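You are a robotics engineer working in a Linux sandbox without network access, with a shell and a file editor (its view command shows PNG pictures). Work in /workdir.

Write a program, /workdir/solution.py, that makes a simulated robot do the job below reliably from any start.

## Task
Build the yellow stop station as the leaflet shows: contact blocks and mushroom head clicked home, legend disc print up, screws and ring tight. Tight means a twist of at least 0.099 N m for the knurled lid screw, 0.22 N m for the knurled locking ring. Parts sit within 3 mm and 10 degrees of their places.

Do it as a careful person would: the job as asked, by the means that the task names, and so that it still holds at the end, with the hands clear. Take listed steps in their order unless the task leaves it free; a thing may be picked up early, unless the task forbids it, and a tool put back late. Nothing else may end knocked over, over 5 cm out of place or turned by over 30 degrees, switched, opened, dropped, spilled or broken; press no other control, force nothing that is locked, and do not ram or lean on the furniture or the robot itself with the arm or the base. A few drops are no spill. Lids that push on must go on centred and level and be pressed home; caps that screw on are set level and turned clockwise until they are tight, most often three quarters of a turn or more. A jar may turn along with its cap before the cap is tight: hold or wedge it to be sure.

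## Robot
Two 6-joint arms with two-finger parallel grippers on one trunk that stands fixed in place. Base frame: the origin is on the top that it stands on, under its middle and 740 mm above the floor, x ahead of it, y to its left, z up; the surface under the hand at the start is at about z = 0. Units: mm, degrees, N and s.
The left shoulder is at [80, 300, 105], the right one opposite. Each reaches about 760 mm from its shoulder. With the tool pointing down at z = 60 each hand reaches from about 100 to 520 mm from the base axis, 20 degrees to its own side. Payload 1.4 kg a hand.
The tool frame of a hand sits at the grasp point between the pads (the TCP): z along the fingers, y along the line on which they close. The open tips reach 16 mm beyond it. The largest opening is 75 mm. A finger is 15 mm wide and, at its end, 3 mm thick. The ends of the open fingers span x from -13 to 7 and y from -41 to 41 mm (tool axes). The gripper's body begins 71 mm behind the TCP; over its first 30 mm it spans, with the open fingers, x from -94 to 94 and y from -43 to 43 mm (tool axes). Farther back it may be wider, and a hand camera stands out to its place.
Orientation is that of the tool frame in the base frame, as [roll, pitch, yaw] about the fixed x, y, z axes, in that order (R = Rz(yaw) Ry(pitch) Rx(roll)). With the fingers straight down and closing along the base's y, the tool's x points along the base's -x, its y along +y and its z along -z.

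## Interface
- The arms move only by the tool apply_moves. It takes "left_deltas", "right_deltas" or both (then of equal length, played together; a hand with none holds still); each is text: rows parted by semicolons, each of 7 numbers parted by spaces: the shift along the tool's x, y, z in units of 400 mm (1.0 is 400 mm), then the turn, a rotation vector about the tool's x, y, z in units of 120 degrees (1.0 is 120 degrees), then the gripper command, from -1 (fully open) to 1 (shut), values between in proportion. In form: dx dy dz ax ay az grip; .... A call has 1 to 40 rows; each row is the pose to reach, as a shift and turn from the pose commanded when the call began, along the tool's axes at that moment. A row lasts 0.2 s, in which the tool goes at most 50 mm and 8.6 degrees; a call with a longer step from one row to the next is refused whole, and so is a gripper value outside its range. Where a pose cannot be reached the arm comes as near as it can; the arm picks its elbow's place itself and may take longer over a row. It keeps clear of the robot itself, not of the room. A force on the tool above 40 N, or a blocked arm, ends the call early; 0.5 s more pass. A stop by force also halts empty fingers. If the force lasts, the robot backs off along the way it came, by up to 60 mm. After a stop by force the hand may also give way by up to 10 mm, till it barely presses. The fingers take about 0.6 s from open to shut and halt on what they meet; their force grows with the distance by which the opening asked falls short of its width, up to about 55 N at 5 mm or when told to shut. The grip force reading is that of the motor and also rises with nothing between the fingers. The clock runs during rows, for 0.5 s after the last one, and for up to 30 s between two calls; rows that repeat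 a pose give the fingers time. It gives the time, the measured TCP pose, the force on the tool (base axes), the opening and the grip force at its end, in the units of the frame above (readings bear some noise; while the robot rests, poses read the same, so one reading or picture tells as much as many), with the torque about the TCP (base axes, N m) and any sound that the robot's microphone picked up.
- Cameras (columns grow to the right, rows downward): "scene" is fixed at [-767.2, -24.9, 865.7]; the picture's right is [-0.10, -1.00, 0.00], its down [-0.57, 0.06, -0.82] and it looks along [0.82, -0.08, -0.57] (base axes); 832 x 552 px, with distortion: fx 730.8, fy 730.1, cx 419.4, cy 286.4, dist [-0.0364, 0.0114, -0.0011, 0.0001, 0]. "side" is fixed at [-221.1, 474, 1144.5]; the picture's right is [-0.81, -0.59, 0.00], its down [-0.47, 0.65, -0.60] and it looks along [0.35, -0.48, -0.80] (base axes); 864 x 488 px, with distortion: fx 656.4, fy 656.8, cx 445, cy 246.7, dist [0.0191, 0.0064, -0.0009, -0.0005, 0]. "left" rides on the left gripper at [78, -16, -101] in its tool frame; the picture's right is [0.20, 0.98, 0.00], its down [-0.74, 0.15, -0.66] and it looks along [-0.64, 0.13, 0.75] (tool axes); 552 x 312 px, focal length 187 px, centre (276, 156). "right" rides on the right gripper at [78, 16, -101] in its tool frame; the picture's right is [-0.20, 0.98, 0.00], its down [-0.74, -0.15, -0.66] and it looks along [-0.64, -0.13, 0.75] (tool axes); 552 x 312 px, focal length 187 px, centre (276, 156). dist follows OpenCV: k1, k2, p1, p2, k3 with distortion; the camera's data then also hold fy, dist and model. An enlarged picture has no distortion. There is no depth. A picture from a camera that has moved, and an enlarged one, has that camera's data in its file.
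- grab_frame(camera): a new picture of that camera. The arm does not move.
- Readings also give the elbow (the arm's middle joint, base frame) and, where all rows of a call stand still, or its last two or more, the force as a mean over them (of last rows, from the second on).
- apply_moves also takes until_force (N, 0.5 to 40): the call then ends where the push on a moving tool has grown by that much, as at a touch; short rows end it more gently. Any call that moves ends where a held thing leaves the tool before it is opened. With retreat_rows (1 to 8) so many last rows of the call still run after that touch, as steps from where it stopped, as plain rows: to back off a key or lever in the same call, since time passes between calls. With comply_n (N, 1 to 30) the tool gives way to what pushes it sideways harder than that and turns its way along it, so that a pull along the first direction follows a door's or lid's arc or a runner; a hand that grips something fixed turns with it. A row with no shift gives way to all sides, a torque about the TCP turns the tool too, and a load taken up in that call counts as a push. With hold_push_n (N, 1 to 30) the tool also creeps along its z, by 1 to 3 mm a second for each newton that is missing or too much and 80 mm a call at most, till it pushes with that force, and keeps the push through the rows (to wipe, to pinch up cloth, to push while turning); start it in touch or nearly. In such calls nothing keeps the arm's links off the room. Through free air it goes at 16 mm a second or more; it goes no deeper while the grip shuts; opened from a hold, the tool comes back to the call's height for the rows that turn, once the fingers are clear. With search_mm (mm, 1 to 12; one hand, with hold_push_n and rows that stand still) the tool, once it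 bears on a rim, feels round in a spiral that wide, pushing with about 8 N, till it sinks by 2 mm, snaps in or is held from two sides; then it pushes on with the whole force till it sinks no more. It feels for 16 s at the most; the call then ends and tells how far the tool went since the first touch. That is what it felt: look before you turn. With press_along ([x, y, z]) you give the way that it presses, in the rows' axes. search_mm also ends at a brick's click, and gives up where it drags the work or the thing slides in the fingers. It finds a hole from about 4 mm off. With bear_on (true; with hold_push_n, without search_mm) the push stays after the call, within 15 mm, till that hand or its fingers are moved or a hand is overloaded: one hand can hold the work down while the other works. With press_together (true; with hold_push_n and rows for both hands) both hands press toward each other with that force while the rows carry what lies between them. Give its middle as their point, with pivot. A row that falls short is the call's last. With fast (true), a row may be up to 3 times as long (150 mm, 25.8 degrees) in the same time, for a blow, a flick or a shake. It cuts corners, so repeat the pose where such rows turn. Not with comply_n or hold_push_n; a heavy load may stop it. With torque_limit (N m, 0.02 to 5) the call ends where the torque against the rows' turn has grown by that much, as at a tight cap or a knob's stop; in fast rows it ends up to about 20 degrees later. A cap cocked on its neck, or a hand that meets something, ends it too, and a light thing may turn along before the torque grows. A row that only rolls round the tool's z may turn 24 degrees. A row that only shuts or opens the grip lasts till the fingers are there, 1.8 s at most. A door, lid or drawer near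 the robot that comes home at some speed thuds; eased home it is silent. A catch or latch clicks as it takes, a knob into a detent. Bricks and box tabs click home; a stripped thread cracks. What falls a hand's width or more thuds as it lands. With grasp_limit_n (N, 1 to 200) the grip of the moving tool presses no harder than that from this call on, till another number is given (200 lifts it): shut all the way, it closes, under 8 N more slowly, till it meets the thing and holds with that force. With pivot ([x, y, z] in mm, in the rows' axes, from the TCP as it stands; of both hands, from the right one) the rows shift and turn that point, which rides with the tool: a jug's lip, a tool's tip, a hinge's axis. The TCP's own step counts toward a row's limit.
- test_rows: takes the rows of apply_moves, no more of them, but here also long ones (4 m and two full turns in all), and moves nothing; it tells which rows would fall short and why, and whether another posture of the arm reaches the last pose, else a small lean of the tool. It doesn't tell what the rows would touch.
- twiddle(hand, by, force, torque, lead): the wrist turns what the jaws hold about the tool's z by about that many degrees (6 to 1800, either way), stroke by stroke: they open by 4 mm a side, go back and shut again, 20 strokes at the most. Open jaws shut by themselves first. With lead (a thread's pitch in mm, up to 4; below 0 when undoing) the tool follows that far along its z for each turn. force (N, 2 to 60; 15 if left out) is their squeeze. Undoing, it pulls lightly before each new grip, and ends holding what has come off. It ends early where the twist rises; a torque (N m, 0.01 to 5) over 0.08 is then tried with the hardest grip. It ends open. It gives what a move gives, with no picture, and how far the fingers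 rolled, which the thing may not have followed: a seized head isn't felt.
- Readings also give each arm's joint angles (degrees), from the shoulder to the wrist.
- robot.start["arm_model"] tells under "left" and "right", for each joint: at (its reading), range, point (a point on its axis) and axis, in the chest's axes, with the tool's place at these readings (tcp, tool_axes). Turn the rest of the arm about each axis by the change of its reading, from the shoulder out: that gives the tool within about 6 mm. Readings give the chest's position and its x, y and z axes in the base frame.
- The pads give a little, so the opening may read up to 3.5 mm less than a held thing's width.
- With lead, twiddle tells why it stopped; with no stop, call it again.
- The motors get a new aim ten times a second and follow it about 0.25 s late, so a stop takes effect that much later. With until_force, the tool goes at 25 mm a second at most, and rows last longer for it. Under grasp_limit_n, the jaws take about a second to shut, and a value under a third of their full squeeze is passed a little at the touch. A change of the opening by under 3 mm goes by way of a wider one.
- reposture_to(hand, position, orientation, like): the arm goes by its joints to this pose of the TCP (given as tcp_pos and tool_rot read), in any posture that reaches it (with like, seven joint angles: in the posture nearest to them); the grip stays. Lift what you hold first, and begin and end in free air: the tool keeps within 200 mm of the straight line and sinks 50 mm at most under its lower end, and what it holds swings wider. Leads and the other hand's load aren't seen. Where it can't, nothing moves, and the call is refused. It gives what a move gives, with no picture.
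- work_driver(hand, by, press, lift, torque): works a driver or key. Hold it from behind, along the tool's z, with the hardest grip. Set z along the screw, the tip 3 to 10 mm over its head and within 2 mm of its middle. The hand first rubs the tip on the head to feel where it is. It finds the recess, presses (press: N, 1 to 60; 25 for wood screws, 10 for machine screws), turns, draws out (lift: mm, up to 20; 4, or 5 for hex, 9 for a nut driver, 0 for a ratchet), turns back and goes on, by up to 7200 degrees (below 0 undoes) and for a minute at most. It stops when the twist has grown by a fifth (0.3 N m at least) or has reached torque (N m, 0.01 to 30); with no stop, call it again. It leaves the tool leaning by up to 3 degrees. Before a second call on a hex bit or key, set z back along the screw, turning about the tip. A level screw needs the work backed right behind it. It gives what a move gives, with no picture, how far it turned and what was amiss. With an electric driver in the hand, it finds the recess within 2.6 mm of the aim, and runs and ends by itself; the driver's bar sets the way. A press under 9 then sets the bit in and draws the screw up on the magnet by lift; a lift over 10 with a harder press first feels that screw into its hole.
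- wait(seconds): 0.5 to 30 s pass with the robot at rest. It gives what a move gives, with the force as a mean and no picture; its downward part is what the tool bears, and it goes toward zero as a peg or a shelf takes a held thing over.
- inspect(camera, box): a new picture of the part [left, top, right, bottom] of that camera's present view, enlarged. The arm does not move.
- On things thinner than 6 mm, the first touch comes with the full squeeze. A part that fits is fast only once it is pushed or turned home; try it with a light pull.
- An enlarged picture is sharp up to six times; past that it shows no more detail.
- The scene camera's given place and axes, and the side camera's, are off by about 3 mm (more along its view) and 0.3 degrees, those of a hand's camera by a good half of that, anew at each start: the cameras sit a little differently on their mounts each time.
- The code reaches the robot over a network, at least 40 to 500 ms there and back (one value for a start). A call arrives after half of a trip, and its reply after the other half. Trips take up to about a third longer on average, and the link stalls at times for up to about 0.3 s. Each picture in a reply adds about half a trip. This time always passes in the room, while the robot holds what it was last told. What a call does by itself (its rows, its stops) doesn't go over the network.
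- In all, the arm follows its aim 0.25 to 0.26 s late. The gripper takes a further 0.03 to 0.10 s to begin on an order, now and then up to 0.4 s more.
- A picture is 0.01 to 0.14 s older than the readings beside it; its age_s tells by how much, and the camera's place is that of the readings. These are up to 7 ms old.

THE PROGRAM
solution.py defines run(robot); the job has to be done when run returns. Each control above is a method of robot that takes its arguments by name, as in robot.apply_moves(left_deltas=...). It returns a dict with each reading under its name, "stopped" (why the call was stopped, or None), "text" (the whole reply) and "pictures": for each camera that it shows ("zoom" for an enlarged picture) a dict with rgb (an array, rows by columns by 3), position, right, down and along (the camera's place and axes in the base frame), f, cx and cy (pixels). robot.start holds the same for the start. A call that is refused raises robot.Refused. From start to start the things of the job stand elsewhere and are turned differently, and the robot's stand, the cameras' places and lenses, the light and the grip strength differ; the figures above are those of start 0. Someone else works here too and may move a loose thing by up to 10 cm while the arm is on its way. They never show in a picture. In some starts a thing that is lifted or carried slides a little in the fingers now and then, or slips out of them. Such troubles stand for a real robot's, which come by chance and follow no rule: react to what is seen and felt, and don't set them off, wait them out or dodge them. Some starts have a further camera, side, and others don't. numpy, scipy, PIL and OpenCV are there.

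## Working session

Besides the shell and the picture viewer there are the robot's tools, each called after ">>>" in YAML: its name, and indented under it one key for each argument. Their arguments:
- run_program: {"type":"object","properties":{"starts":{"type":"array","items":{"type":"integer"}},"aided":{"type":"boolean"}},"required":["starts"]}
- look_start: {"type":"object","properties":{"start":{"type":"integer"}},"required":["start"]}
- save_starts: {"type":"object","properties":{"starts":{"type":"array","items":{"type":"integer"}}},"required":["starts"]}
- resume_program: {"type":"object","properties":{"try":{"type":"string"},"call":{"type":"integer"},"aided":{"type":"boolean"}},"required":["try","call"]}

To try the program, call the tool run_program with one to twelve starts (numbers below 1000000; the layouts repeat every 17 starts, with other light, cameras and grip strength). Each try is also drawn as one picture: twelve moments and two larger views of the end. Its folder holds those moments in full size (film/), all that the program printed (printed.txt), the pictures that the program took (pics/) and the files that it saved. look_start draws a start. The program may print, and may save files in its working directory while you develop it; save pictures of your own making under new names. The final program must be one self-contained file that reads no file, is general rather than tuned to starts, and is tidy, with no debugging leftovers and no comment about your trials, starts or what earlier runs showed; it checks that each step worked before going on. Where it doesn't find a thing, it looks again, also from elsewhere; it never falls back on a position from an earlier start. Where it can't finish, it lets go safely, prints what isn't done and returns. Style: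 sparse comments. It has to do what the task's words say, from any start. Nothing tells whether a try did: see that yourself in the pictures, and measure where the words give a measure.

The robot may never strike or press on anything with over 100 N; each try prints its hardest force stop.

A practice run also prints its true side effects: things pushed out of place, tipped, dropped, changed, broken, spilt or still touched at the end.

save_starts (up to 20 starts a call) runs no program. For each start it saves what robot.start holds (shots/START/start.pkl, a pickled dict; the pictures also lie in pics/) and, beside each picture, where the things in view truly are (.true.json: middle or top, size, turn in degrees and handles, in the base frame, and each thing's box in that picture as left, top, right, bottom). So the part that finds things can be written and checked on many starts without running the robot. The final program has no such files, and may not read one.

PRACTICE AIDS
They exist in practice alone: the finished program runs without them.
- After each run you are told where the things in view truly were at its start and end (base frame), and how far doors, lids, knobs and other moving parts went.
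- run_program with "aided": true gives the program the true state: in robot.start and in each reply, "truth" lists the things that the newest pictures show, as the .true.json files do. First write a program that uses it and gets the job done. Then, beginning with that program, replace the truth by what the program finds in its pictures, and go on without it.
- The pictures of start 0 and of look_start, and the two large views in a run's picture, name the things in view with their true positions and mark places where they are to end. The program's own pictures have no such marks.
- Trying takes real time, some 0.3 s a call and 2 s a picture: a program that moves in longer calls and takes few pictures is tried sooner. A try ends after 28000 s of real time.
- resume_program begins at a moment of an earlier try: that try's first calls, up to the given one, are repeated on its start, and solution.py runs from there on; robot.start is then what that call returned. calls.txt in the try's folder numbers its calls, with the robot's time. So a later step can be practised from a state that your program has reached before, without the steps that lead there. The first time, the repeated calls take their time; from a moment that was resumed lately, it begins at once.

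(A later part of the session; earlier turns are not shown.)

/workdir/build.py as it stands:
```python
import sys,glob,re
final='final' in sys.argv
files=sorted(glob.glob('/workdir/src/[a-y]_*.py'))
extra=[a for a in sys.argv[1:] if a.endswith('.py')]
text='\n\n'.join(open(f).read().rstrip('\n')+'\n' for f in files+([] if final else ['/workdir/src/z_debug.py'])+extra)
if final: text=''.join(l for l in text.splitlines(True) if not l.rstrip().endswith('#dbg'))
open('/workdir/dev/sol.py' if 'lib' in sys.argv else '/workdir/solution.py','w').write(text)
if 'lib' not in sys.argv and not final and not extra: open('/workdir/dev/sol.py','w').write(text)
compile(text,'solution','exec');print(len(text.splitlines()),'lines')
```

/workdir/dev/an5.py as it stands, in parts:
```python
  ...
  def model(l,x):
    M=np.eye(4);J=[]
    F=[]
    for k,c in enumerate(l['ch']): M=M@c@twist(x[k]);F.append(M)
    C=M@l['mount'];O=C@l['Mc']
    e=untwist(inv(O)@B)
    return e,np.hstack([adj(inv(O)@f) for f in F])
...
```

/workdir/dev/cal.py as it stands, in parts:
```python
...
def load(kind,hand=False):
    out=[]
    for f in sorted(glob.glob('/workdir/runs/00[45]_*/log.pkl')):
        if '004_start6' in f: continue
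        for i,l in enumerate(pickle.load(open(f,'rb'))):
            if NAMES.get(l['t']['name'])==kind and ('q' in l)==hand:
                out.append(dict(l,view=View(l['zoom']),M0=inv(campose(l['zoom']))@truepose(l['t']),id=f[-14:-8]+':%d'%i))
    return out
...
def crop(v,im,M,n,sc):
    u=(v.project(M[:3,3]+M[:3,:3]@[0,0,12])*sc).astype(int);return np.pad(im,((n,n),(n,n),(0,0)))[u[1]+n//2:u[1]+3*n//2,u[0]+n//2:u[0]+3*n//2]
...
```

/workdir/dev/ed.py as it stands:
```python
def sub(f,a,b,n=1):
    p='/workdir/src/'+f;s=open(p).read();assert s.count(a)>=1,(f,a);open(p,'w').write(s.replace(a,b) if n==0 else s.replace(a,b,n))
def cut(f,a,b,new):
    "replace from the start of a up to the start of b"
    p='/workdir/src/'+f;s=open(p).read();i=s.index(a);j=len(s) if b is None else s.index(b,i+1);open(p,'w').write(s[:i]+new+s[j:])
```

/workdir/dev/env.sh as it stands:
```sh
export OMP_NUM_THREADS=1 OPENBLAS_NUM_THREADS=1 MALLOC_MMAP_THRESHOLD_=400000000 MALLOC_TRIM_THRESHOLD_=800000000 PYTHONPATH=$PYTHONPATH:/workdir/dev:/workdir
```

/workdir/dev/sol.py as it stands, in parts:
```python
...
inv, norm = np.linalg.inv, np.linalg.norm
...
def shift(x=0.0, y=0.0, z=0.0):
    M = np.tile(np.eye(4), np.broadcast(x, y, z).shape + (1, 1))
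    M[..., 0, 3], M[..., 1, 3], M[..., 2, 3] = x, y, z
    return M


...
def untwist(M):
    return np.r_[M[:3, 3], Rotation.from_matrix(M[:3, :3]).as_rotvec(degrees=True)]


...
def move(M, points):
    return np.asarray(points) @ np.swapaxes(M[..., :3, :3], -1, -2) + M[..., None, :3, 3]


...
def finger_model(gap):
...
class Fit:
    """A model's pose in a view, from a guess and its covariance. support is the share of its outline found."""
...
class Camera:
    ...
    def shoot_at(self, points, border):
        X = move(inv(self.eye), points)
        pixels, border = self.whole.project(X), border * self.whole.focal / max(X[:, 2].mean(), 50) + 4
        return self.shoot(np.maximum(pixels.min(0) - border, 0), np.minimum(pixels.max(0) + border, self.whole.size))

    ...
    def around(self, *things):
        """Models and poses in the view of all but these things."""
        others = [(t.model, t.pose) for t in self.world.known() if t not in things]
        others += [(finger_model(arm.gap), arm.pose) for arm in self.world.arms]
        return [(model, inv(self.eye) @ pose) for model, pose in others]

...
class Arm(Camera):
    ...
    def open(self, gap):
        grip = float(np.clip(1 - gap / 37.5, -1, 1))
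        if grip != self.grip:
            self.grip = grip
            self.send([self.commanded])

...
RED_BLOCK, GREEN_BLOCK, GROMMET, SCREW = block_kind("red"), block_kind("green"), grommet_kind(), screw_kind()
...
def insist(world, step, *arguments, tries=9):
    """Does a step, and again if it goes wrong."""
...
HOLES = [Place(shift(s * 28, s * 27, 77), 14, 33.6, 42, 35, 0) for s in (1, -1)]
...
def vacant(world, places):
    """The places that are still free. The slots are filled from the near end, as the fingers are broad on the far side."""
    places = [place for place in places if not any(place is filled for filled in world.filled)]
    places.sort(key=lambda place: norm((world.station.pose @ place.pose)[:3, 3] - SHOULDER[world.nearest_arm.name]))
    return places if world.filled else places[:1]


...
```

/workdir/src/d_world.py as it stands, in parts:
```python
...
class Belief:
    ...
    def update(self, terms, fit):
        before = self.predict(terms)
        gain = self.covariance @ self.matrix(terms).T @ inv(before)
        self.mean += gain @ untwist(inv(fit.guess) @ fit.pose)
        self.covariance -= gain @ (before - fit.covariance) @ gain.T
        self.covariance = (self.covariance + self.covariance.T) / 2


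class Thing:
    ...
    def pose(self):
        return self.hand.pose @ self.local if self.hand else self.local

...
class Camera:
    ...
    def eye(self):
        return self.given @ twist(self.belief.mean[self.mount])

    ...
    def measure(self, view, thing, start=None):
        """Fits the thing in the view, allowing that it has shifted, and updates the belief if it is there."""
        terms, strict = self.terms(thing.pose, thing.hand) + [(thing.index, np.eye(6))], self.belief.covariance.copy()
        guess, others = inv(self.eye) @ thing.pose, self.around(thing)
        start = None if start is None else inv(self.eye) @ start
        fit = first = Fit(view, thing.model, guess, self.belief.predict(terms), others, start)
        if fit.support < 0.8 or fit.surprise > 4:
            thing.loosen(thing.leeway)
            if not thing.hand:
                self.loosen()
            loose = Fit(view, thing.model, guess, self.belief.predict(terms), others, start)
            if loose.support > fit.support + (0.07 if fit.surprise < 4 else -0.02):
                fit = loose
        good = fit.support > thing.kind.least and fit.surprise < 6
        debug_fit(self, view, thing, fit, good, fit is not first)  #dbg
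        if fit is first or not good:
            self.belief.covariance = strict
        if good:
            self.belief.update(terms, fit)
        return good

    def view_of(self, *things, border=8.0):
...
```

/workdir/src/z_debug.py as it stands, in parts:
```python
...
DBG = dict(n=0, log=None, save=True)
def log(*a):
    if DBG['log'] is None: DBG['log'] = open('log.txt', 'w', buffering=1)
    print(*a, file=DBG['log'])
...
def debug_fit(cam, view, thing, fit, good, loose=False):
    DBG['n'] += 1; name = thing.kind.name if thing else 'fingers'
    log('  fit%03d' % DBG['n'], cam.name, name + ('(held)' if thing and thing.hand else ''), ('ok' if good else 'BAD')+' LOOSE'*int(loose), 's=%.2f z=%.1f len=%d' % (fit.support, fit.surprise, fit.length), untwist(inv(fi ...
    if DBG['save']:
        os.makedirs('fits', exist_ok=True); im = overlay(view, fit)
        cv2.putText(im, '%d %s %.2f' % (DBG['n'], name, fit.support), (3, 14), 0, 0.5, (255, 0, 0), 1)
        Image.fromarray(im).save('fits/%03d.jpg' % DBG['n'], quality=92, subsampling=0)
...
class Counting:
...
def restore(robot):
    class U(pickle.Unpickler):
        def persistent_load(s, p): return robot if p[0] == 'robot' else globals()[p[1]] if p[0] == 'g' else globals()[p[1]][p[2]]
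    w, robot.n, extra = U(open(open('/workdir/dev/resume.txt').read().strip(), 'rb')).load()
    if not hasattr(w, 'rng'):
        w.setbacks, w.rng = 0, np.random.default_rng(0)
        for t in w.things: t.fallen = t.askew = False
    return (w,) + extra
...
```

View /tmp/m.png

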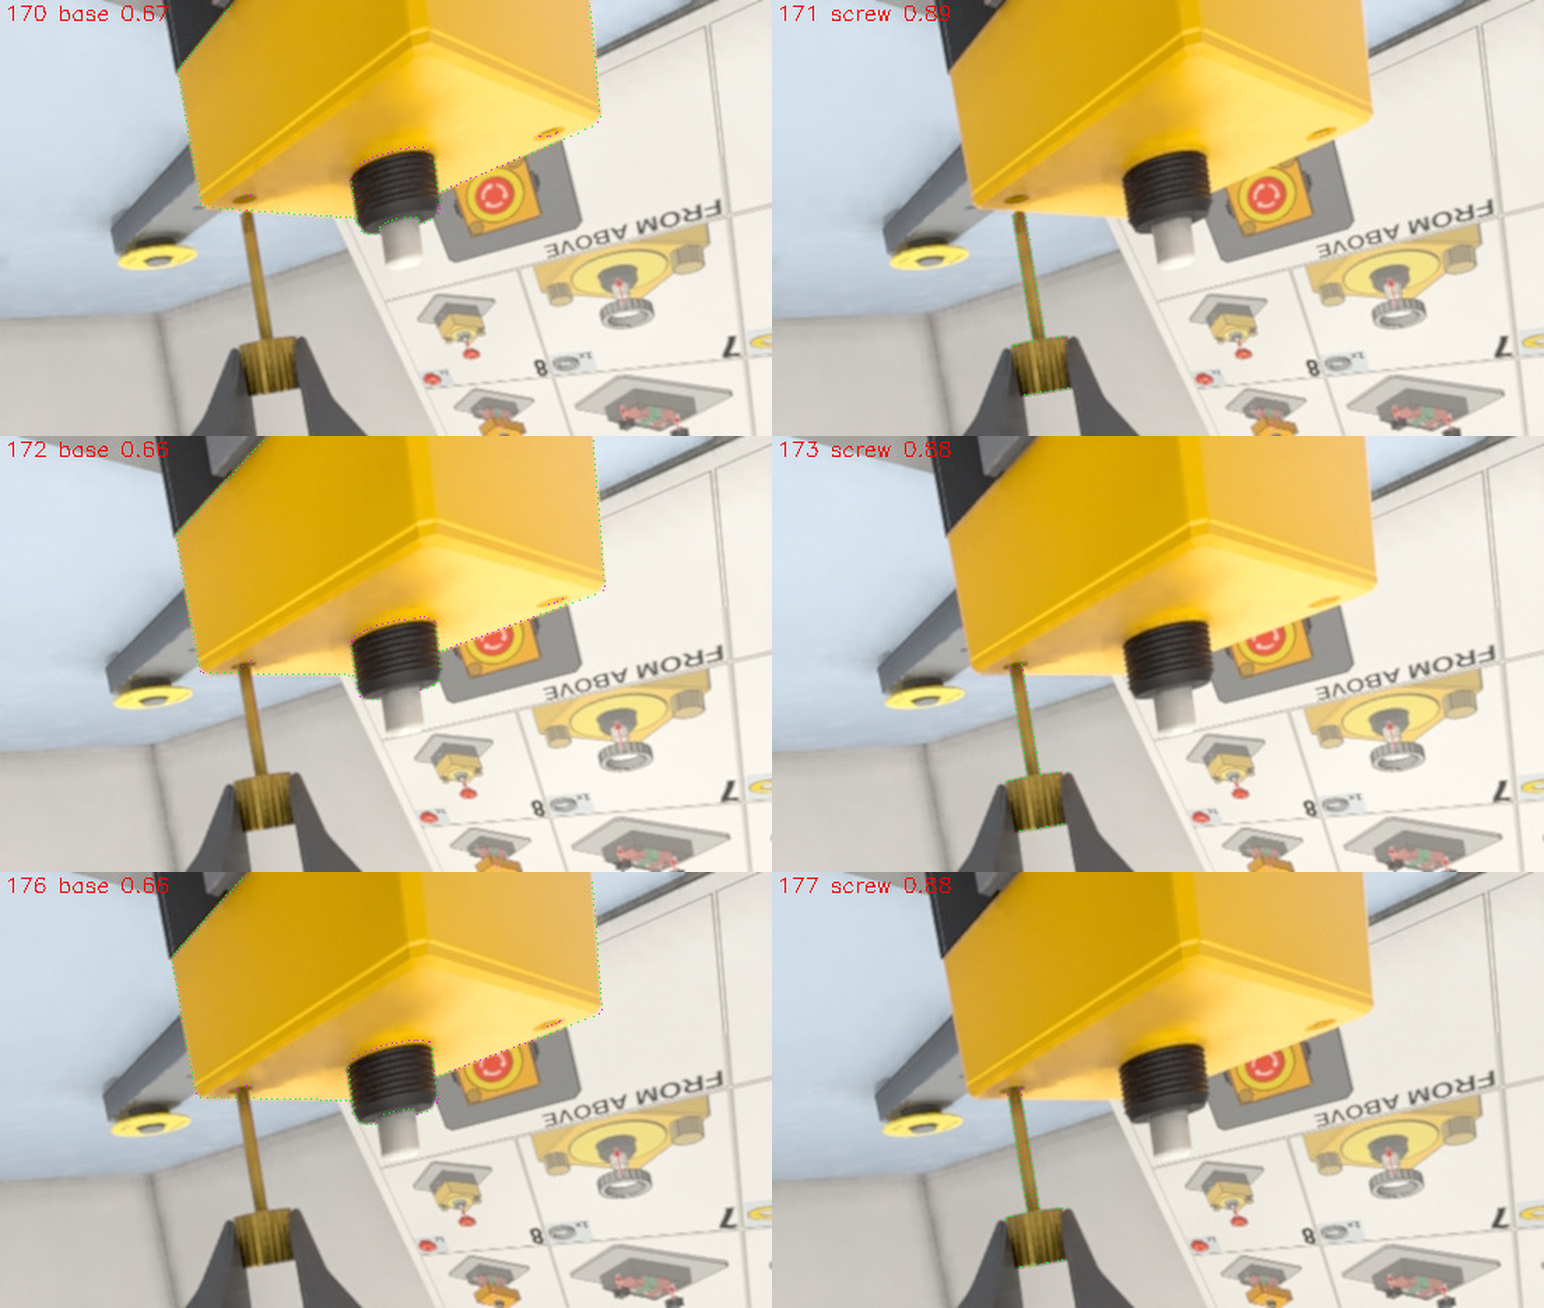

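```bash
cd /workdir && . dev/env.sh && ls runs/036_start1107/ | head -30; ls runs/036_start1107/pics | wc -l; sed -n 325,365p runs/036_start1107/calls.txt | cut -c1-100; ls runs/036_start1107/pics | sed -n 1,10p
```

```text
calls.txt
ck_100.pkl
ck_188.pkl
ck_215.pkl
ck_246.pkl
ck_279.pkl
ck_304.pkl
ck_70.pkl
ck_711.pkl
ck_810.pkl
ck_837.pkl
ck_934.pkl
ck_963.pkl
film
film.png
fits
log.txt
pics
printed.txt
solution.py
754
325 478.7 s inspect
326 482.2 s apply_moves
327 482.9 s apply_moves
328 483.0 s inspect
329 485.2 s apply_moves
330 487.6 s apply_moves
331 487.7 s inspect
332 490.2 s apply_moves
333 492.2 s apply_moves
334 494.2 s apply_moves
335 496.2 s apply_moves
336 497.2 s apply_moves
337 499.5 s apply_moves
338 499.6 s inspect
339 508.9 s apply_moves
340 509.8 s apply_moves
341 509.9 s inspect
342 512.2 s apply_moves
343 512.3 s inspect
344 514.0 s apply_moves
345 517.2 s apply_moves
346 517.3 s inspect
347 520.9 s apply_moves
348 520.9 s inspect
349 523.6 s apply_moves
350 523.6 s inspect
351 525.0 s apply_moves
352 528.1 s apply_moves
353 528.2 s inspect
354 530.9 s apply_moves
355 531.0 s inspect
356 532.3 s apply_moves
357 535.5 s apply_moves
358 535.5 s inspect
359 538.6 s apply_moves
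360 538.6 s inspect
361 540.0 s apply_moves
362 543.1 s apply_moves
363 543.2 s inspect
364 546.7 s apply_moves
365 546.8 s inspect
000_left.json
000_left.png
000_right.json
000_right.png
000_scene.json
000_scene.png
000_side.json
000_side.png
001_zoom.json
001_zoom.png
```

```bash
cd /workdir && . dev/env.sh && cat > dev/crop.py <<'EOF'
import sys, numpy as np
from PIL import Image
# crop.py out cols scale x0 y0 x1 y1 files...
out, cols, sc = sys.argv[1], int(sys.argv[2]), float(sys.argv[3]); b = [int(v) for v in sys.argv[4:8]]
ims = [Image.open(f).convert('RGB').crop(b) for f in sys.argv[8:]]
ims = [im.resize((int(im.width*sc), int(im.height*sc)), Image.BICUBIC).rotate(180) for im in ims]
w, h = ims[0].size; rows = -(-len(ims)//cols)
M = Image.new('RGB', (w*cols, h*rows))
for i, im in enumerate(ims): M.paste(im, (i%cols*w, i//cols*h))
M.save(out)
EOF
F=runs/036_start1107/fits; python3 dev/crop.py /tmp/m.png 4 4 130 125 220 195 $F/171.jpg $F/173.jpg $F/175.jpg $F/177.jpg $F/179.jpg $F/181.jpg $F/185.jpg $F/187.jpg $F/189.jpg $F/191.jpg $F/204.jpg $F/206.jpg; awk '/DONE lid/{f=1} f' runs/036_start1107/log.txt | grep 'miss\|lowered\|TROUBLE\|plan\|target\|DONE' | cut -c1-150 | sed -n 30,110p
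```

```text
  miss [-1.08  1.2  37.49  0.01  0.09  0.12]
  lowered 27.6 [ 3.29 -3.15 33.59 -1.2  -1.25  0.1 ] False
  miss [-1.46  1.44 37.48  0.17 -0.1   0.03]
  lowered 27.6 [ 2.62 -3.6  32.49 -1.09 -0.99 -0.38] False
TROUBLE the screw doesn't go in t=617
  target 1 5.0
  miss [ 0.65 -1.06 39.1  -0.26 -0.16 -0.09]
  miss [ 0.62  0.61 37.82 -0.11 -0.16  0.3 ]
  lowered 27.6 [ 4.2  -2.15 29.81 -0.11 -0.55 -0.9 ] False
  miss [-1.26  1.95 36.57  0.01  0.25 -0.12]
  miss [-0.22  0.95 38.03 -0.09 -0.35 -0.03]
  lowered 27.6 [ 3.97 -1.95 32.63 -1.05 -1.31  0.21] False
  miss [-1.48  1.07 37.43 -0.26 -0.06 -0.2 ]
  lowered 27.6 [ 4.09 -2.18 32.83 -0.97 -1.26  0.41] False
  miss [-1.45  0.01 36.23 -0.11  0.14 -0.33]
  miss [-1.12  1.62 36.55  0.3   0.29  0.13]
  lowered 27.6 [ 3.75 -2.   33.42 -1.24 -1.55  0.41] False
  miss [-1.47  0.13 37.84 -0.09 -0.04 -0.22]
  miss [-1.2   1.12 36.68  0.02  0.16  0.08]
  lowered 27.6 [ 4.36 -2.2  31.09 -0.7  -1.15  0.17] False
TROUBLE the screw doesn't go in t=678
  target table [222.28 -82.6    7.7 ] up [-1.  0.  0.] 12.8 rest 11.6
  plan screw [221.98 -82.48   7.7 ] right total 8.0 direct lean -35 w 15.4 0 None tilt 0.00 up [-1.  0. -0.] 
  target 0 4.8
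  miss [ 1.94 -0.46 38.42 -0.08 -0.35  0.46]
  miss [-0.42 -0.73 37.57 -0.09  0.09 -0.06]
  lowered 27.6 [ 1.92 -1.6  28.25 -0.36 -0.26  0.33] False
  lowered 14 [ 2.53 -2.   15.64 -0.38 -0.3   1.18] False
  miss [-0.48  0.12 38.09 -0.02  0.04 -0.09]
  miss [-1.04  1.2  36.06  0.25  0.23  0.2 ]
  lowered 27.6 [ 2.45 -2.16 33.07 -0.97 -1.03 -0.02] False
  miss [-1.25  1.02 36.75  0.18  0.06 -0.23]
  lowered 27.6 [ 2.68 -2.08 29.48 -0.98 -0.81  0.69] False
  miss [-1.95  0.68 36.06  0.17  0.23  0.02]
  miss [-0.13  0.63 39.68 -0.22 -0.31  0.12]
  miss [-1.65  0.27 36.96  0.02  0.24 -0.3 ]
  lowered 27.6 [ 2.88 -2.08 30.49 -1.18 -0.96  0.54] False
  miss [-1.37  0.85 36.33  0.09  0.   -0.17]
  lowered 27.6 [ 2.87 -2.19 30.26 -1.16 -1.04  0.59] False
TROUBLE the screw doesn't go in t=801
  target 1 5.1
  miss [-0.76 -0.82 36.89 -0.08  0.23 -0.28]
  miss [-0.13 -0.09 37.25  0.    0.13  0.1 ]
  lowered 27.6 [ 2.68 -1.38 29.2   0.14 -0.27 -0.54] False
  miss [ 0.01  0.54 38.95 -0.32 -0.07 -0.07]
  miss [-1.52  0.66 36.98  0.25  0.11 -0.16]
  lowered 27.6 [ 2.36 -1.81 32.93 -0.75 -1.02  0.46] False
  miss [-0.29  1.21 37.45 -0.09  0.09 -0.  ]
  miss [-1.06  2.11 36.96  0.09  0.    0.1 ]
  miss [-0.6   0.11 38.23 -0.18 -0.23 -0.15]
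  lowered 27.6 [ 2.59 -1.42 32.36 -0.8  -0.94  0.29] False
  miss [-0.86  0.94 37.86 -0.22  0.07 -0.17]
  lowered 27.6 [ 2.76 -1.   29.06 -0.62 -0.86  0.39] False
  lowered 14 [ 3.52 -1.63 16.93 -0.66 -1.12  0.03] False
  miss [-0.49  0.75 37.05  0.08 -0.07  0.08]
  lowered 27.6 [ 3.04 -1.58 30.17 -0.62 -1.03  0.23] False
TROUBLE the screw doesn't go in t=868
  target 0 5.1
  miss [ 0.54  0.08 36.5   0.06 -0.03  0.21]
  lowered 27.6 [ 1.92 -2.78 31.02 -0.64 -0.69 -0.03] False
  miss [-1.01  1.08 37.    0.18  0.17  0.22]
  lowered 27.6 [ 1.77 -2.41 33.48 -1.03 -0.97 -0.03] False
  miss [-1.06  0.64 38.59 -0.08 -0.05  0.05]
  lowered 27.6 [ 2.23 -2.42 32.97 -1.   -0.99  0.09] False
  miss [-0.76  0.43 37.65 -0.18 -0.14 -0.02]
  lowered 27.6 [ 1.94 -2.85 33.77 -0.93 -0.82 -0.03] False
  miss [-0.58  1.84 37.73  0.16  0.05  0.17]
  miss [-0.02  1.45 38.4  -0.05 -0.01  0.3 ]
  miss [-0.77  0.84 38.    0.03  0.03 -0.14]
  lowered 27.6 [ 2.51 -2.61 33.06 -1.4  -1.29  0.19] False
TROUBLE the screw doesn't go in t=929
  target table [ 314.6  -385.72    7.7 ] up [-1.  0.  0.] 12.6 rest 11.5
  plan screw [ 314.92 -385.63    7.67] right total 8.9 direct lean -35 w 15.4 0 None tilt -0.00 up [-1. -0. -0.] 
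  target 0 4.8
  miss [ 0.13 -1.77 38.4  -0.28 -0.1  -0.19]
  miss [-0.26  0.27 35.66  0.41  0.3   0.01]
  lowered 27.6 [ 1.59 -1.12 29.51 -0.29 -0.33  0.25] False
  lowered 14 [ 1.94 -1.57 14.95 -0.33 -0.49  0.08] False
CHECKPOINT 711 DONE screw t=1110
  plan screw [ 456.71 -489.1     7.65] right total 12.5 via table lean 12 w 15.4 0 None tilt 0.00 up [-1.  0. -0.] 
  target table [ 314.6  -385.72    7.7 ] up [-1.  0.  0.] 12.1 rest 11.7
```

View /tmp/m.png

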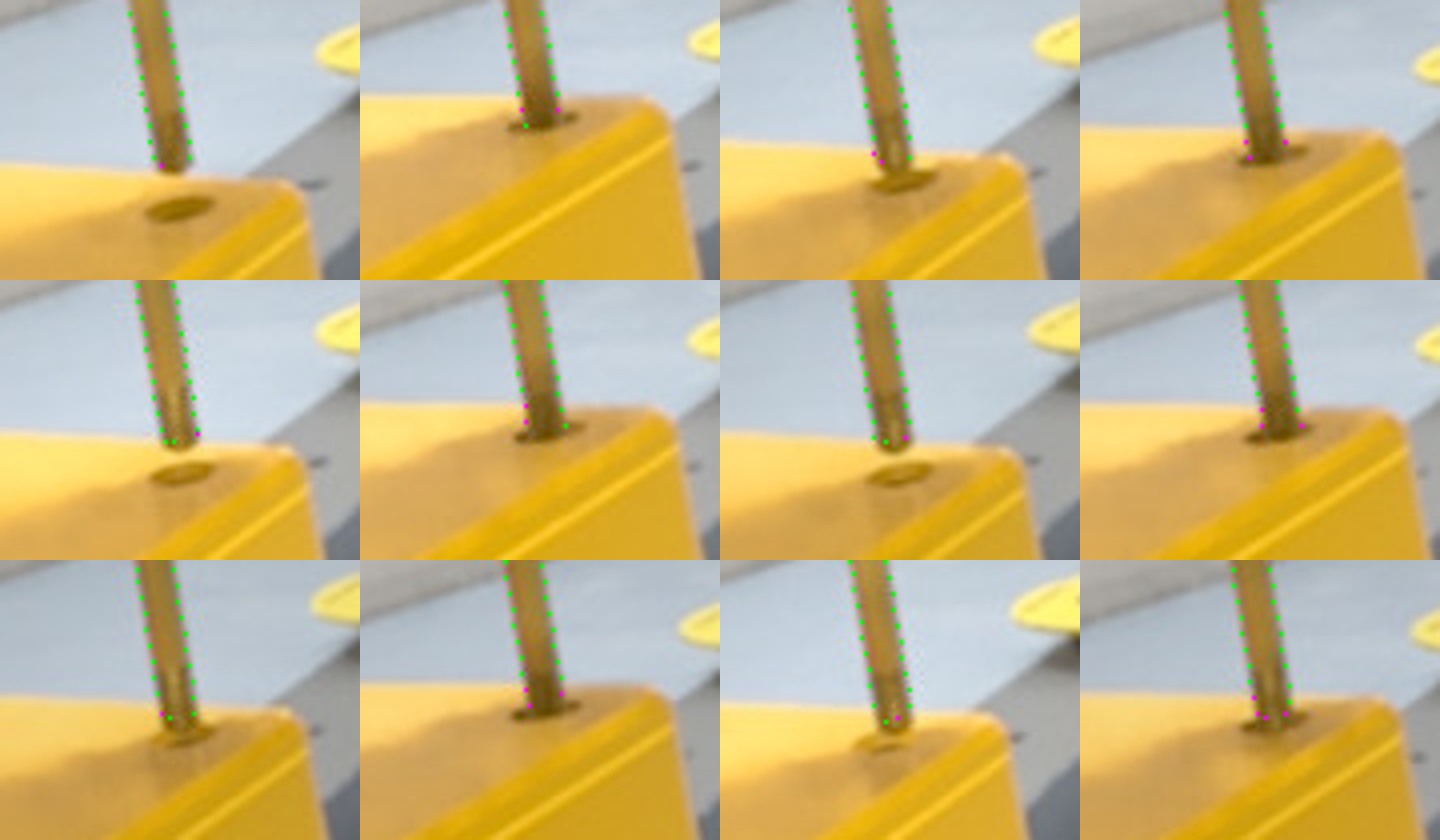

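```bash
cd /workdir && . dev/env.sh && cat dev/stub.py | head -60; cat dev/x22.py | head -40; python3 -c "
import json,glob
f=sorted(glob.glob('shots/1/pics/*.true.json'))[0]; d=json.load(open(f)); print(json.dumps(d)[:1800])"
```

```text
KINDS={'stop station base':BASE,'stop station lid':LID,'red block':RED_BLOCK,'green block':GREEN_BLOCK,'cable grommet':GROMMET,'knurled lid screw':SCREW,'knurled locking ring':RING,'mushroom head':HEAD,'legend disc':DISC,'screw holder':HOLDER,'stop station leaflet':LEAFLET}
LAYOUTS=pickle.load(open('/workdir/dev/layouts.pkl','rb'))
def true_pose(t,kind):
    c=np.array(t['centre'],float)
    if kind is SCREW:
        R=turn('z',t['yaw'])@turn('x',90);c=c+R[:3,:3]@[0,0,10];return shift(c[0],c[1],7.7)@turn('z',t['yaw']-90)@turn('y',90)
    return shift(c[0],c[1],30 if kind is DISC else 0)@turn('z',t['yaw'])
def populate(w,layout):
    for t in LAYOUTS[layout]:
        k=KINDS[t['name']];th=[u for u in w.things if u.kind is k and u.anchor is None][0];P=true_pose(t,k);th.put(P,spread(P,1,.2,.1,1));w.ground.append(P[:2,3])
    P=w.leaflet.pose;back = max([85] + [(move(inv(P), balls[0])[:, 1] + radii).max() + 3 for balls, radii in w.visited])
    w.leaflet.bodies = LEAFLET.bodies + [slab(-900, 900, back, 500, 0, 900)]
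def compare(w):
    lay=int(os.getcwd().split('start')[-1])%17;out=[];T=[(KINDS[t['name']],true_pose(t,KINDS[t['name']])) for t in LAYOUTS[lay]]
    E=[P for k,P in T if k is BASE][0][:3,3]-w.station.pose[:3,3]
    for th in w.things:
        if th.anchor is None: out.append(th.kind.name+' MISSING');continue
        P=min([P for k,P in T if k is th.kind],key=lambda P:norm(P[:3,3]-th.pose[:3,3]));d=th.pose[:3,3]+E-P[:3,3]
        a=min(norm(untwist(inv(P@M)@th.pose)[3:]) for M in th.kind.turns)
        out.append('%s %.0f/%.0f%s'%(th.kind.name[:4],norm(d[:2]),a*(not th.kind.round or a>12),' WRONG' if norm(d[:2])>15 or a>15 else ''))
    log('SURVEY',lay,E.round(),'t=%.0f n=%d'%(w.arms[0].reply['clock'],w.robot.n),*out)
def yaw_of(robot, arm, name):
    r = robot.inspect(camera=arm.name, box=[0, 0, 552, 312]); T = r['truth']
    T = T if isinstance(T, list) else T.get('things', T)
    if not DBG.get('once'): DBG['once'] = 1; log(str(T)[:1500])
    t = max((t for t in T if name in t['name']), key=lambda t: t.get('centre', t.get('middle'))[2]); return t.get('yaw', t.get('turn'))
_wring = wring
def wring(arm, path, twist):
    name = 'screw' if arm.gap < 30 else 'ring'
    log('yaw before', yaw_of(arm.world.robot, arm, 'lid screw' if name == 'screw' else name)); r = _wring(arm, path, twist); log('yaw after', yaw_of(arm.world.robot, arm, 'lid screw' if name == 'screw' else name)); return r
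def run(robot):
    robot = Counting(robot); world, thing, place = restore(robot)
    thread = THREADS[thing.kind]; arm = world.nearest_arm; name = 'lid screw' if thing.kind is SCREW else 'ring'
    screw_down(world, thing, place)
    def joints(poses, up=0.0):
        return arm.joints_for(shift(z=up) @ world.station.pose @ poses)
    (tools, entry), gap = widest_stroke(world, arm, thing, place, thread), thread.width + 9
    arm.sink(world.station.pose @ tools[entry], 20)
    arm.send(arm.rows_along(joints(tools[np.linspace(entry, 25, abs(25 - entry) + 1, dtype=int)], 1), 3.4), fast=True)
    arm.settle(world.station.pose @ tools[25], 6)
    lead = arm.lead(arm.pose[:3, 3], 8); arm.shut(); path = joints(tools)
    arm.send(path[25] + np.outer([0.3, 0.7, 1], lead))
    for ks in (range(24, 4, -1), range(6, 33)):
        felt = []
        for k in ks:
            arm.send([path[k] + lead]); T = np.array(arm.reply[arm.name + "_ft_torque"])
            felt.append((k * 3, yaw_of(robot, arm, name), T[2], (arm.commanded - arm.joints)[5] * STIFFNESS[5], arm.gap))
        for row in np.array(felt).T: log(row)
    arm.open(gap)
{"time_s": 0.0, "things": [{"name": "stop station base", "centre": [392.0, -185.0, 24.0], "size": [140.0, 120.0, 48.0], "yaw": -45.0, "tilt": 0, "foot_top_z": [0.0, 48.0]}, {"name": "cable grommet", "centre": [581.0, -196.0, 10.0], "size": [15.0, 21.0, 20.0], "yaw": 150.0, "tilt": 0, "foot_top_z": [0.0, 20.0], "box": [25, 82, 46, 93]}, {"name": "cable grommet", "centre": [208.0, -38.0, 10.0], "size": [15.0, 21.0, 20.0], "yaw": 84.0, "tilt": 0, "foot_top_z": [0.0, 20.0]}, {"name": "stop station lid", "centre": [525.0, -410.0, 30.0], "size": [74.0, 72.0, 60.0], "yaw": -124.0, "tilt": 0, "foot_top_z": [0.0, 60.0]}, {"name": "legend disc", "centre": [599.0, -309.0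, 31.0], "size": [57.0, 57.0, 2.0], "yaw": -46.0, "tilt": 0, "foot_top_z": [30.0, 32.0]}, {"name": "contact block", "centre": [513.0, -127.0, 22.0], "size": [12.0, 34.0, 44.0], "yaw": -154.0, "tilt": 0, "foot_top_z": [0.0, 44.0], "box": [20, 60, 51, 84]}, {"name": "contact block", "centre": [324.0, -86.0, 22.0], "size": [12.0, 34.0, 44.0], "yaw": -11.0, "tilt": 0, "foot_top_z": [0.0, 44.0]}, {"name": "contact block", "centre": [281.0, -386.0, 22.0], "size": [12.0, 34.0, 44.0], "yaw": -140.0, "tilt": 0, "foot_top_z": [0.0, 44.0]}, {"name": "knurled lid screw", "centre": [442.0, -325.0, 8.0], "size": [16.0, 16.0, 48.0], "yaw": -145.0, "tilt": 90, "foot_top_z": [0.0, 16.0]}, {"name": "knurled locking ring", "centre": [234.0, -251.0, 5.0], "size": [31.0, 31.0, 10.0], "yaw": -129.0, "tilt": 0, "foot_top_z": [0.0, 10.0]}, {"name": "mushroom head", "centre": [138.0, -163.0, 11.0], "size": [39.0, 39.0, 21.0], "yaw": 139.0, "tilt": 0, "foot_top_z": [0.0, 21.0]}, {"name": "screw holder", "centre": [568.0, -277.0, 18.0], "size": [160.0, 40.0, 35.0], "yaw": -46.0, "tilt": 0, "foot_top_z": [0.0, 35.0], "box": [0, 60, 3, 92]}, {
```

```bash
cd /workdir && . dev/env.sh && cat >> src/z_debug.py <<'EOF'

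NAMES = {'base': 'base', 'lid': 'station lid', 'red block': 'block', 'green block': 'block', 'grommet': 'grommet', 'screw': 'lid screw', 'ring': 'ring', 'mushroom head': 'mushroom', 'legend disc': 'disc', 'holder': 'holder'}
CENTRES = {'base': 24, 'lid': 30, 'red block': 22, 'green block': 22, 'grommet': 9.4, 'screw': -10, 'ring': 5, 'mushroom head': 10.7, 'legend disc': 1, 'holder': 17.5}
def truth_error(cam, thing):
    """estimate minus truth, as (along the level ray, across, up), and tilts"""
    T = getattr(cam.world.robot, 'last', {}).get('truth')
    if not T or thing is None: return ''
    T = T if isinstance(T, list) else T.get('things', T)
    c = move(thing.pose, [(0, 0, CENTRES[thing.kind.name])])[0]
    T = [t for t in T if NAMES[thing.kind.name] in t['name']]
    if not T: return ''
    t = min(T, key=lambda t: norm(c - t['centre'])); d = c - t['centre']; r = (c - cam.eye[:3, 3])[:2]; r /= norm(r)
    return 'ERR %5.1f %5.1f %5.1f tilt %.1f/%s' % (d[:2] @ r, d[1] * r[0] - d[0] * r[1], d[2], np.degrees(np.arccos(min(thing.pose[2, 2], 1))), t['tilt'])
EOF
python3 - <<'EOF'
from ed import *
sub('d_world.py', """        debug_fit(self, view, thing, fit, good, fit is not first)  #dbg
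        if fit is first or not good:
            self.belief.covariance = strict
        if good:
            self.belief.update(terms, fit)
""", """        if fit is first or not good:
            self.belief.covariance = strict
        if good:
            self.belief.update(terms, fit)
        debug_fit(self, view, thing, fit, good, fit is not first)  #dbg
""")
sub('z_debug.py', "untwist(inv(fit.guess) @ fit.pose))\n    if DBG['save']", "untwist(inv(fit.guess) @ fit.pose), truth_error(cam, thing))\n    if DBG['save']")
EOF
cat > dev/x26.py <<'EOF'
def run(robot):
    robot = Counting(robot); world = restore(robot)[0]
    try: insist(world, put_in, SCREW, vacant(world, HOLES), tries=1)
    except Trouble as t: log('failed', t)
EOF
echo /workdir/runs/036_start1107/ck_304.pkl > dev/resume.txt; python3 build.py dev/x26.py
```

```text
2156 lines
```

>>> resume_program:
  try: "runs/036_start1107"
  call: 304
  aided: true

```text
start 1107: the program ran to its end; ended at 520 s after 48 calls; force stops 0; side effects: none; picture: runs/038_start1107/film.png
truly, at the start (base frame, mm): stop station base middle [330.0, -224.0, 24.0], turned -124.0 degrees; cable grommet middle [426.0, -382.0, 10.0], turned -119.0 degrees; cable grommet middle [281.0, -94.0, 10.0], turned -173.0 degrees; stop station lid middle [202.0, -393.0, 30.0], turned -73.0 degrees; legend disc middle [576.0, -313.0, 31.0], turned -31.0 degrees; contact block middle [217.0, -32.0, 22.0], turned -173.0 degrees; contact block middle [113.0, -76.0, 22.0], turned -55.0 degrees; contact block middle [183.0, -122.0, 22.0], turned -115.0 degrees; knurled lid screw middle [240.0, -154.0, 8.0], turned 156.0 degrees; knurled lid screw middle [453.0, -477.0, 8.0], turned 23.0 degrees; knurled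 locking ring middle [617.0, -460.0, 5.0], turned -3.0 degrees; mushroom head middle [157.0, -244.0, 11.0], turned -30.0 degrees; stop station leaflet middle [471.0, 21.0, 133.0], turned -41.0 degrees
truly, at the end (base frame, mm): stop station base middle [330.0, -224.0, 24.0], turned -124.0 degrees; cable grommet middle [310.0, -253.0, 32.0], turned -124.0 degrees; cable grommet middle [349.0, -194.0, 32.0], turned -124.0 degrees; stop station lid middle [329.0, -224.0, 73.0], turned 56.0 degrees; legend disc middle [576.0, -313.0, 31.0], turned -31.0 degrees; contact block middle [339.0, -209.0, 35.0], turned -124.0 degrees; contact block middle [330.0, -224.0, 35.0], turned -125.0 degrees; contact block middle [320.0, -238.0, 35.0], turned -124.0 degrees; knurled lid screw middle [323.0, -185.0, 70.0], turned 104.0 degrees; knurled lid screw middle [453.0, -477.0, 8.0], turned 23.0 degrees; knurled locking ring middle [617.0, -460.0, 5.0], turned -3.0 degrees; mushroom head middle [157.0, -244.0, 11.0], turned -30.0 degrees; stop station leaflet middle [471.0, 21.0, 133.0], turned -41.0 degrees; screw holder middle [538.0, -290.0, 18.0], turned -31.0 degrees
```

```bash
cd /workdir && cut -c1-170 runs/038_start1107/log.txt | grep -v ' rec '
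```

```text
  plan screw [ 244.48 -145.61    7.7 ] right total 12.1 via table lean 12 w 15.4 0 None tilt -0.00 up [-1. -0. -0.] 
  fit001 right screw ok s=0.92 z=0.9 len=114 [-0.13 -0.09  0.66 -0.06 -0.06 -0.01] ERR  -0.4  -0.7  -0.3 tilt 90.0/90
  fit002 right screw ok s=0.89 z=1.0 len=107 [-0.33 -0.55 -0.09  0.12 -0.06  0.  ] ERR  -0.4  -0.7  -0.3 tilt 90.0/90
  at grasp [-0.05 -0.21 -0.21]
  shut 14.7 15.4 55.0
  fit003 right screw(held) ok s=0.84 z=0.9 len=91 [ 0.31 -0.11  0.28  0.25 -1.05  0.  ] ERR  -0.3  -1.7  -0.4 tilt 88.9/90
  target table [220.81 -84.81   7.7 ] up [-1.  0.  0.] 11.7 rest 11.3
  fit004 right screw(held) ok s=0.83 z=0.7 len=86 [ 0.12 -0.04  0.15 -0.18 -0.13 -0.  ] ERR  -0.2   1.2   0.4 tilt 89.6/91
  fit005 right screw ok s=0.91 z=0.4 len=113 [ 0.04  1.15 -0.93  0.    0.01  0.  ] ERR  -0.1   0.3  -0.3 tilt 90.0/90
  plan screw [220.77 -85.16   7.7 ] right total 6.1 direct lean -35 w 15.4 0 None tilt 0.00 up [-1.  0. -0.] 
  fit006 right screw ok s=0.91 z=0.8 len=125 [-0.06 -0.14 -0.37 -0.31  0.05 -0.01] ERR  -0.0  -0.3  -0.3 tilt 90.0/90
  fit007 right screw ok s=0.86 z=1.3 len=126 [-1.    0.09 -0.1  -0.04  0.   -0.01] ERR  -0.1  -0.3  -0.2 tilt 90.0/90
  at grasp [0.17 0.71 2.11]
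  at grasp [0.59 1.   2.14]
  at grasp [0.5  0.89 2.15]
  shut 14.6 15.4 54.8
  fit008 right screw(held) ok s=0.90 z=1.0 len=102 [-0.5  -0.18 -0.23  0.02  0.75  0.  ] ERR  -0.0  -0.1   1.5 tilt 90.8/90
  target 1 4.7
  fit009 right base ok s=0.68 z=1.5 len=332 [-1.5   0.36  0.22  0.17  0.04  0.25] ERR  -0.5  -0.5  -0.3 tilt 0.2/0
  fit010 right screw(held) ok s=0.81 z=0.4 len=102 [ 0.12 -0.03 -0.05 -0.03  0.06  0.  ] ERR   2.6  -1.3   0.0 tilt 0.6/0
  fit011 right base ok s=0.68 z=0.6 len=323 [-0.07  0.37  0.09  0.02  0.03  0.13] ERR  -0.7  -0.5  -0.2 tilt 0.2/0
  fit012 right screw(held) ok s=0.80 z=0.5 len=101 [ 0.12 -0.02 -0.05  0.08  0.14  0.  ] ERR   2.6  -1.3  -0.1 tilt 0.7/0
  fit013 right base ok LOOSE s=0.71 z=0.3 len=345 [-0.1   1.06  0.1  -0.07 -0.05 -0.01] ERR  -1.5  -0.0  -0.2 tilt 0.2/0
  fit014 right screw(held) ok s=0.80 z=0.5 len=102 [ 0.19 -0.03  0.03 -0.04 -0.04  0.  ] ERR   3.0  -0.8  -0.2 tilt 0.5/1
  miss [ 0.46 -0.07 36.92  0.26 -0.    0.07]
  fit015 right base ok s=0.66 z=1.4 len=354 [ 0.45 -0.03 -0.42 -0.23 -0.21 -0.09] ERR  -1.6   0.3  -0.3 tilt 0.2/0
  fit016 right screw(held) ok s=0.77 z=0.3 len=90 [ 0.12 -0.02  0.   -0.01  0.1   0.  ] ERR   3.0  -0.0   0.0 tilt 0.4/2
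  lowered 27.6 [ 1.98 -1.55 30.28  0.05 -0.34  0.2 ] False
  fit017 right base ok s=0.70 z=1.6 len=380 [-0.2  -1.06 -0.17 -0.2  -0.13 -0.25] ERR  -1.0  -0.5  -0.4 tilt 0.1/0
  fit018 right screw(held) ok s=0.84 z=0.3 len=61 [ 0.11 -0.02  0.    0.01  0.08  0.  ] ERR   3.7  -0.9   0.1 tilt 0.7/2
  lowered 14 [ 2.31 -1.88 16.41 -0.31 -0.54 -0.03] False
  fit019 right base ok s=0.69 z=1.1 len=305 [-0.68 -0.56  0.17 -0.01  0.    0.22] ERR  -1.0  -1.3  -0.3 tilt 0.1/0
    best_of screw [0.59 0.58 0.38 0.36 0.25 0.28 0.17 0.21 0.22 0.23 0.2  0.16 0.16 0.17 0.18]
  fit020 right screw ok s=0.59 z=2.0 len=62 [ 0.22 -0.4   1.98 -0.06  1.03 -0.01] ERR  -1.2  -1.0  -3.3 tilt 0.1/0
  height screw 0.59 [-0.55 -0.18  1.99  0.47  0.92 -0.01]
```

```bash
cd /workdir && . dev/env.sh && cat >> src/z_debug.py <<'EOF'

def pure_depth(cam, view, thing):
    """where the picture alone puts the thing along the ray, relative to the estimate"""
    if thing is None or thing.lost or not DBG.get('depth'): return ''
    guess = inv(cam.eye) @ thing.pose; ray = (guess @ shift(*thing.model.middle))[:3, 3] @ guess[:3, :3]; d = norm(ray); ray = ray / d
    C = np.diag(np.square([0.7, 0.7, 0.7, 0.3, 0.3, 0.3])); C[:3, :3] += 100 * np.outer(ray, ray)
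    f = Fit(view, thing.model, guess, C, cam.around(thing), guess); e = untwist(inv(guess) @ f.pose)
    if DBG.get('dump'):
        os.makedirs('dump', exist_ok=True); T = getattr(cam.world.robot, 'last', {}).get('truth')
        pic = dict(rgb=view.rgb, f=view.focal, cx=view.centre[0] + .5, cy=view.centre[1] + .5)
        ser = lambda m: [(s.points, s.material, s.weight, s.crease) for s in m.solids]
        near = [(ser(m), p) for m, p in cam.around(thing) if norm(p[:3, 3]) < 300]
        pickle.dump(dict(pic=pic, eye=cam.eye, name=thing.kind.name, held=bool(thing.hand), model=ser(thing.model), pose=thing.pose, others=near, truth=T, cam=cam.name, t=cam.world.robot.n), open('dump/%03d.pkl' % DBG['n'], 'wb'))
    return 'DEPTH %.0f %+.1f +-%.1f' % (d, e[:3] @ ray, np.sqrt(ray @ f.covariance[:3, :3] @ ray))
EOF
python3 - <<'EOF'
from ed import *
sub('z_debug.py', "truth_error(cam, thing))\n    if DBG['save']", "truth_error(cam, thing), pure_depth(cam, view, thing))\n    if DBG['save']")
EOF
cat > dev/x26.py <<'EOF'
def run(robot):
    robot = Counting(robot); world = restore(robot)[0]; DBG['depth'] = DBG['dump'] = 1
    arm = world.nearest_arm; B = world.belief
    for n in ('mount', 'offsets', 'stand', 'sag'): k = getattr(arm, n); log(n, B.mean[k], np.sqrt(np.diag(B.covariance)[k]))
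    try: insist(world, put_in, SCREW, vacant(world, HOLES), tries=1)
    except Trouble as t: log('failed', t)
    for n in ('mount', 'offsets', 'stand', 'sag'): k = getattr(arm, n); log(n, B.mean[k], np.sqrt(np.diag(B.covariance)[k]))
    for gap in (75, 40, 20):
        arm.open(gap); model = finger_model(arm.gap)
        view = arm.shoot_at(move(arm.pose, [(6, s * arm.gap / 2, z) for s in (1, -1) for z in (12, -25)]), 12)
        guess = inv(arm.eye) @ arm.pose; f = Fit(view, model, guess, np.diag(np.square([4, 4, 4, .1, .1, .1]))); debug_fit(arm, view, None, f, True); log(arm.gap, np.sqrt(np.diag(f.covariance)))
EOF
python3 build.py dev/x26.py
```

```text
2177 lines
```

>>> resume_program:
  try: "runs/036_start1107"
  call: 304
  aided: true

```text
start 1107: the program ran to its end; ended at 583 s after 87 calls; force stops 0; side effects: none; picture: runs/039_start1107/film.png
truly, at the start (base frame, mm): stop station base middle [330.0, -224.0, 24.0], turned -124.0 degrees; cable grommet middle [426.0, -382.0, 10.0], turned -119.0 degrees; cable grommet middle [281.0, -94.0, 10.0], turned -173.0 degrees; stop station lid middle [202.0, -393.0, 30.0], turned -73.0 degrees; legend disc middle [576.0, -313.0, 31.0], turned -31.0 degrees; contact block middle [217.0, -32.0, 22.0], turned -173.0 degrees; contact block middle [113.0, -76.0, 22.0], turned -55.0 degrees; contact block middle [183.0, -122.0, 22.0], turned -115.0 degrees; knurled lid screw middle [240.0, -154.0, 8.0], turned 156.0 degrees; knurled lid screw middle [453.0, -477.0, 8.0], turned 23.0 degrees; knurled locking ring middle [617.0, -460.0, 5.0], turned -3.0 degrees; mushroom head middle [157.0, -244.0, 11.0], turned -30.0 degrees; stop station leaflet middle [471.0, 21.0, 133.0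], turned -41.0 degrees
truly, at the end (base frame, mm): stop station base middle [330.0, -224.0, 24.0], turned -124.0 degrees; cable grommet middle [349.0, -194.0, 32.0], turned -124.0 degrees; stop station lid middle [330.0, -224.0, 73.0], turned 57.0 degrees; legend disc middle [576.0, -313.0, 31.0], turned -31.0 degrees; knurled lid screw middle [323.0, -185.0, 70.0], turned 132.0 degrees; knurled lid screw middle [453.0, -477.0, 8.0], turned 23.0 degrees; knurled locking ring middle [617.0, -460.0, 5.0], turned -3.0 degrees; mushroom head middle [157.0, -244.0, 11.0], turned -30.0 degrees; stop station leaflet middle [471.0, 21.0, 133.0], turned -41.0 degrees; screw holder middle [538.0, -290.0, 18.0], turned -31.0 degrees
the screw doesn't go in; giving up
```

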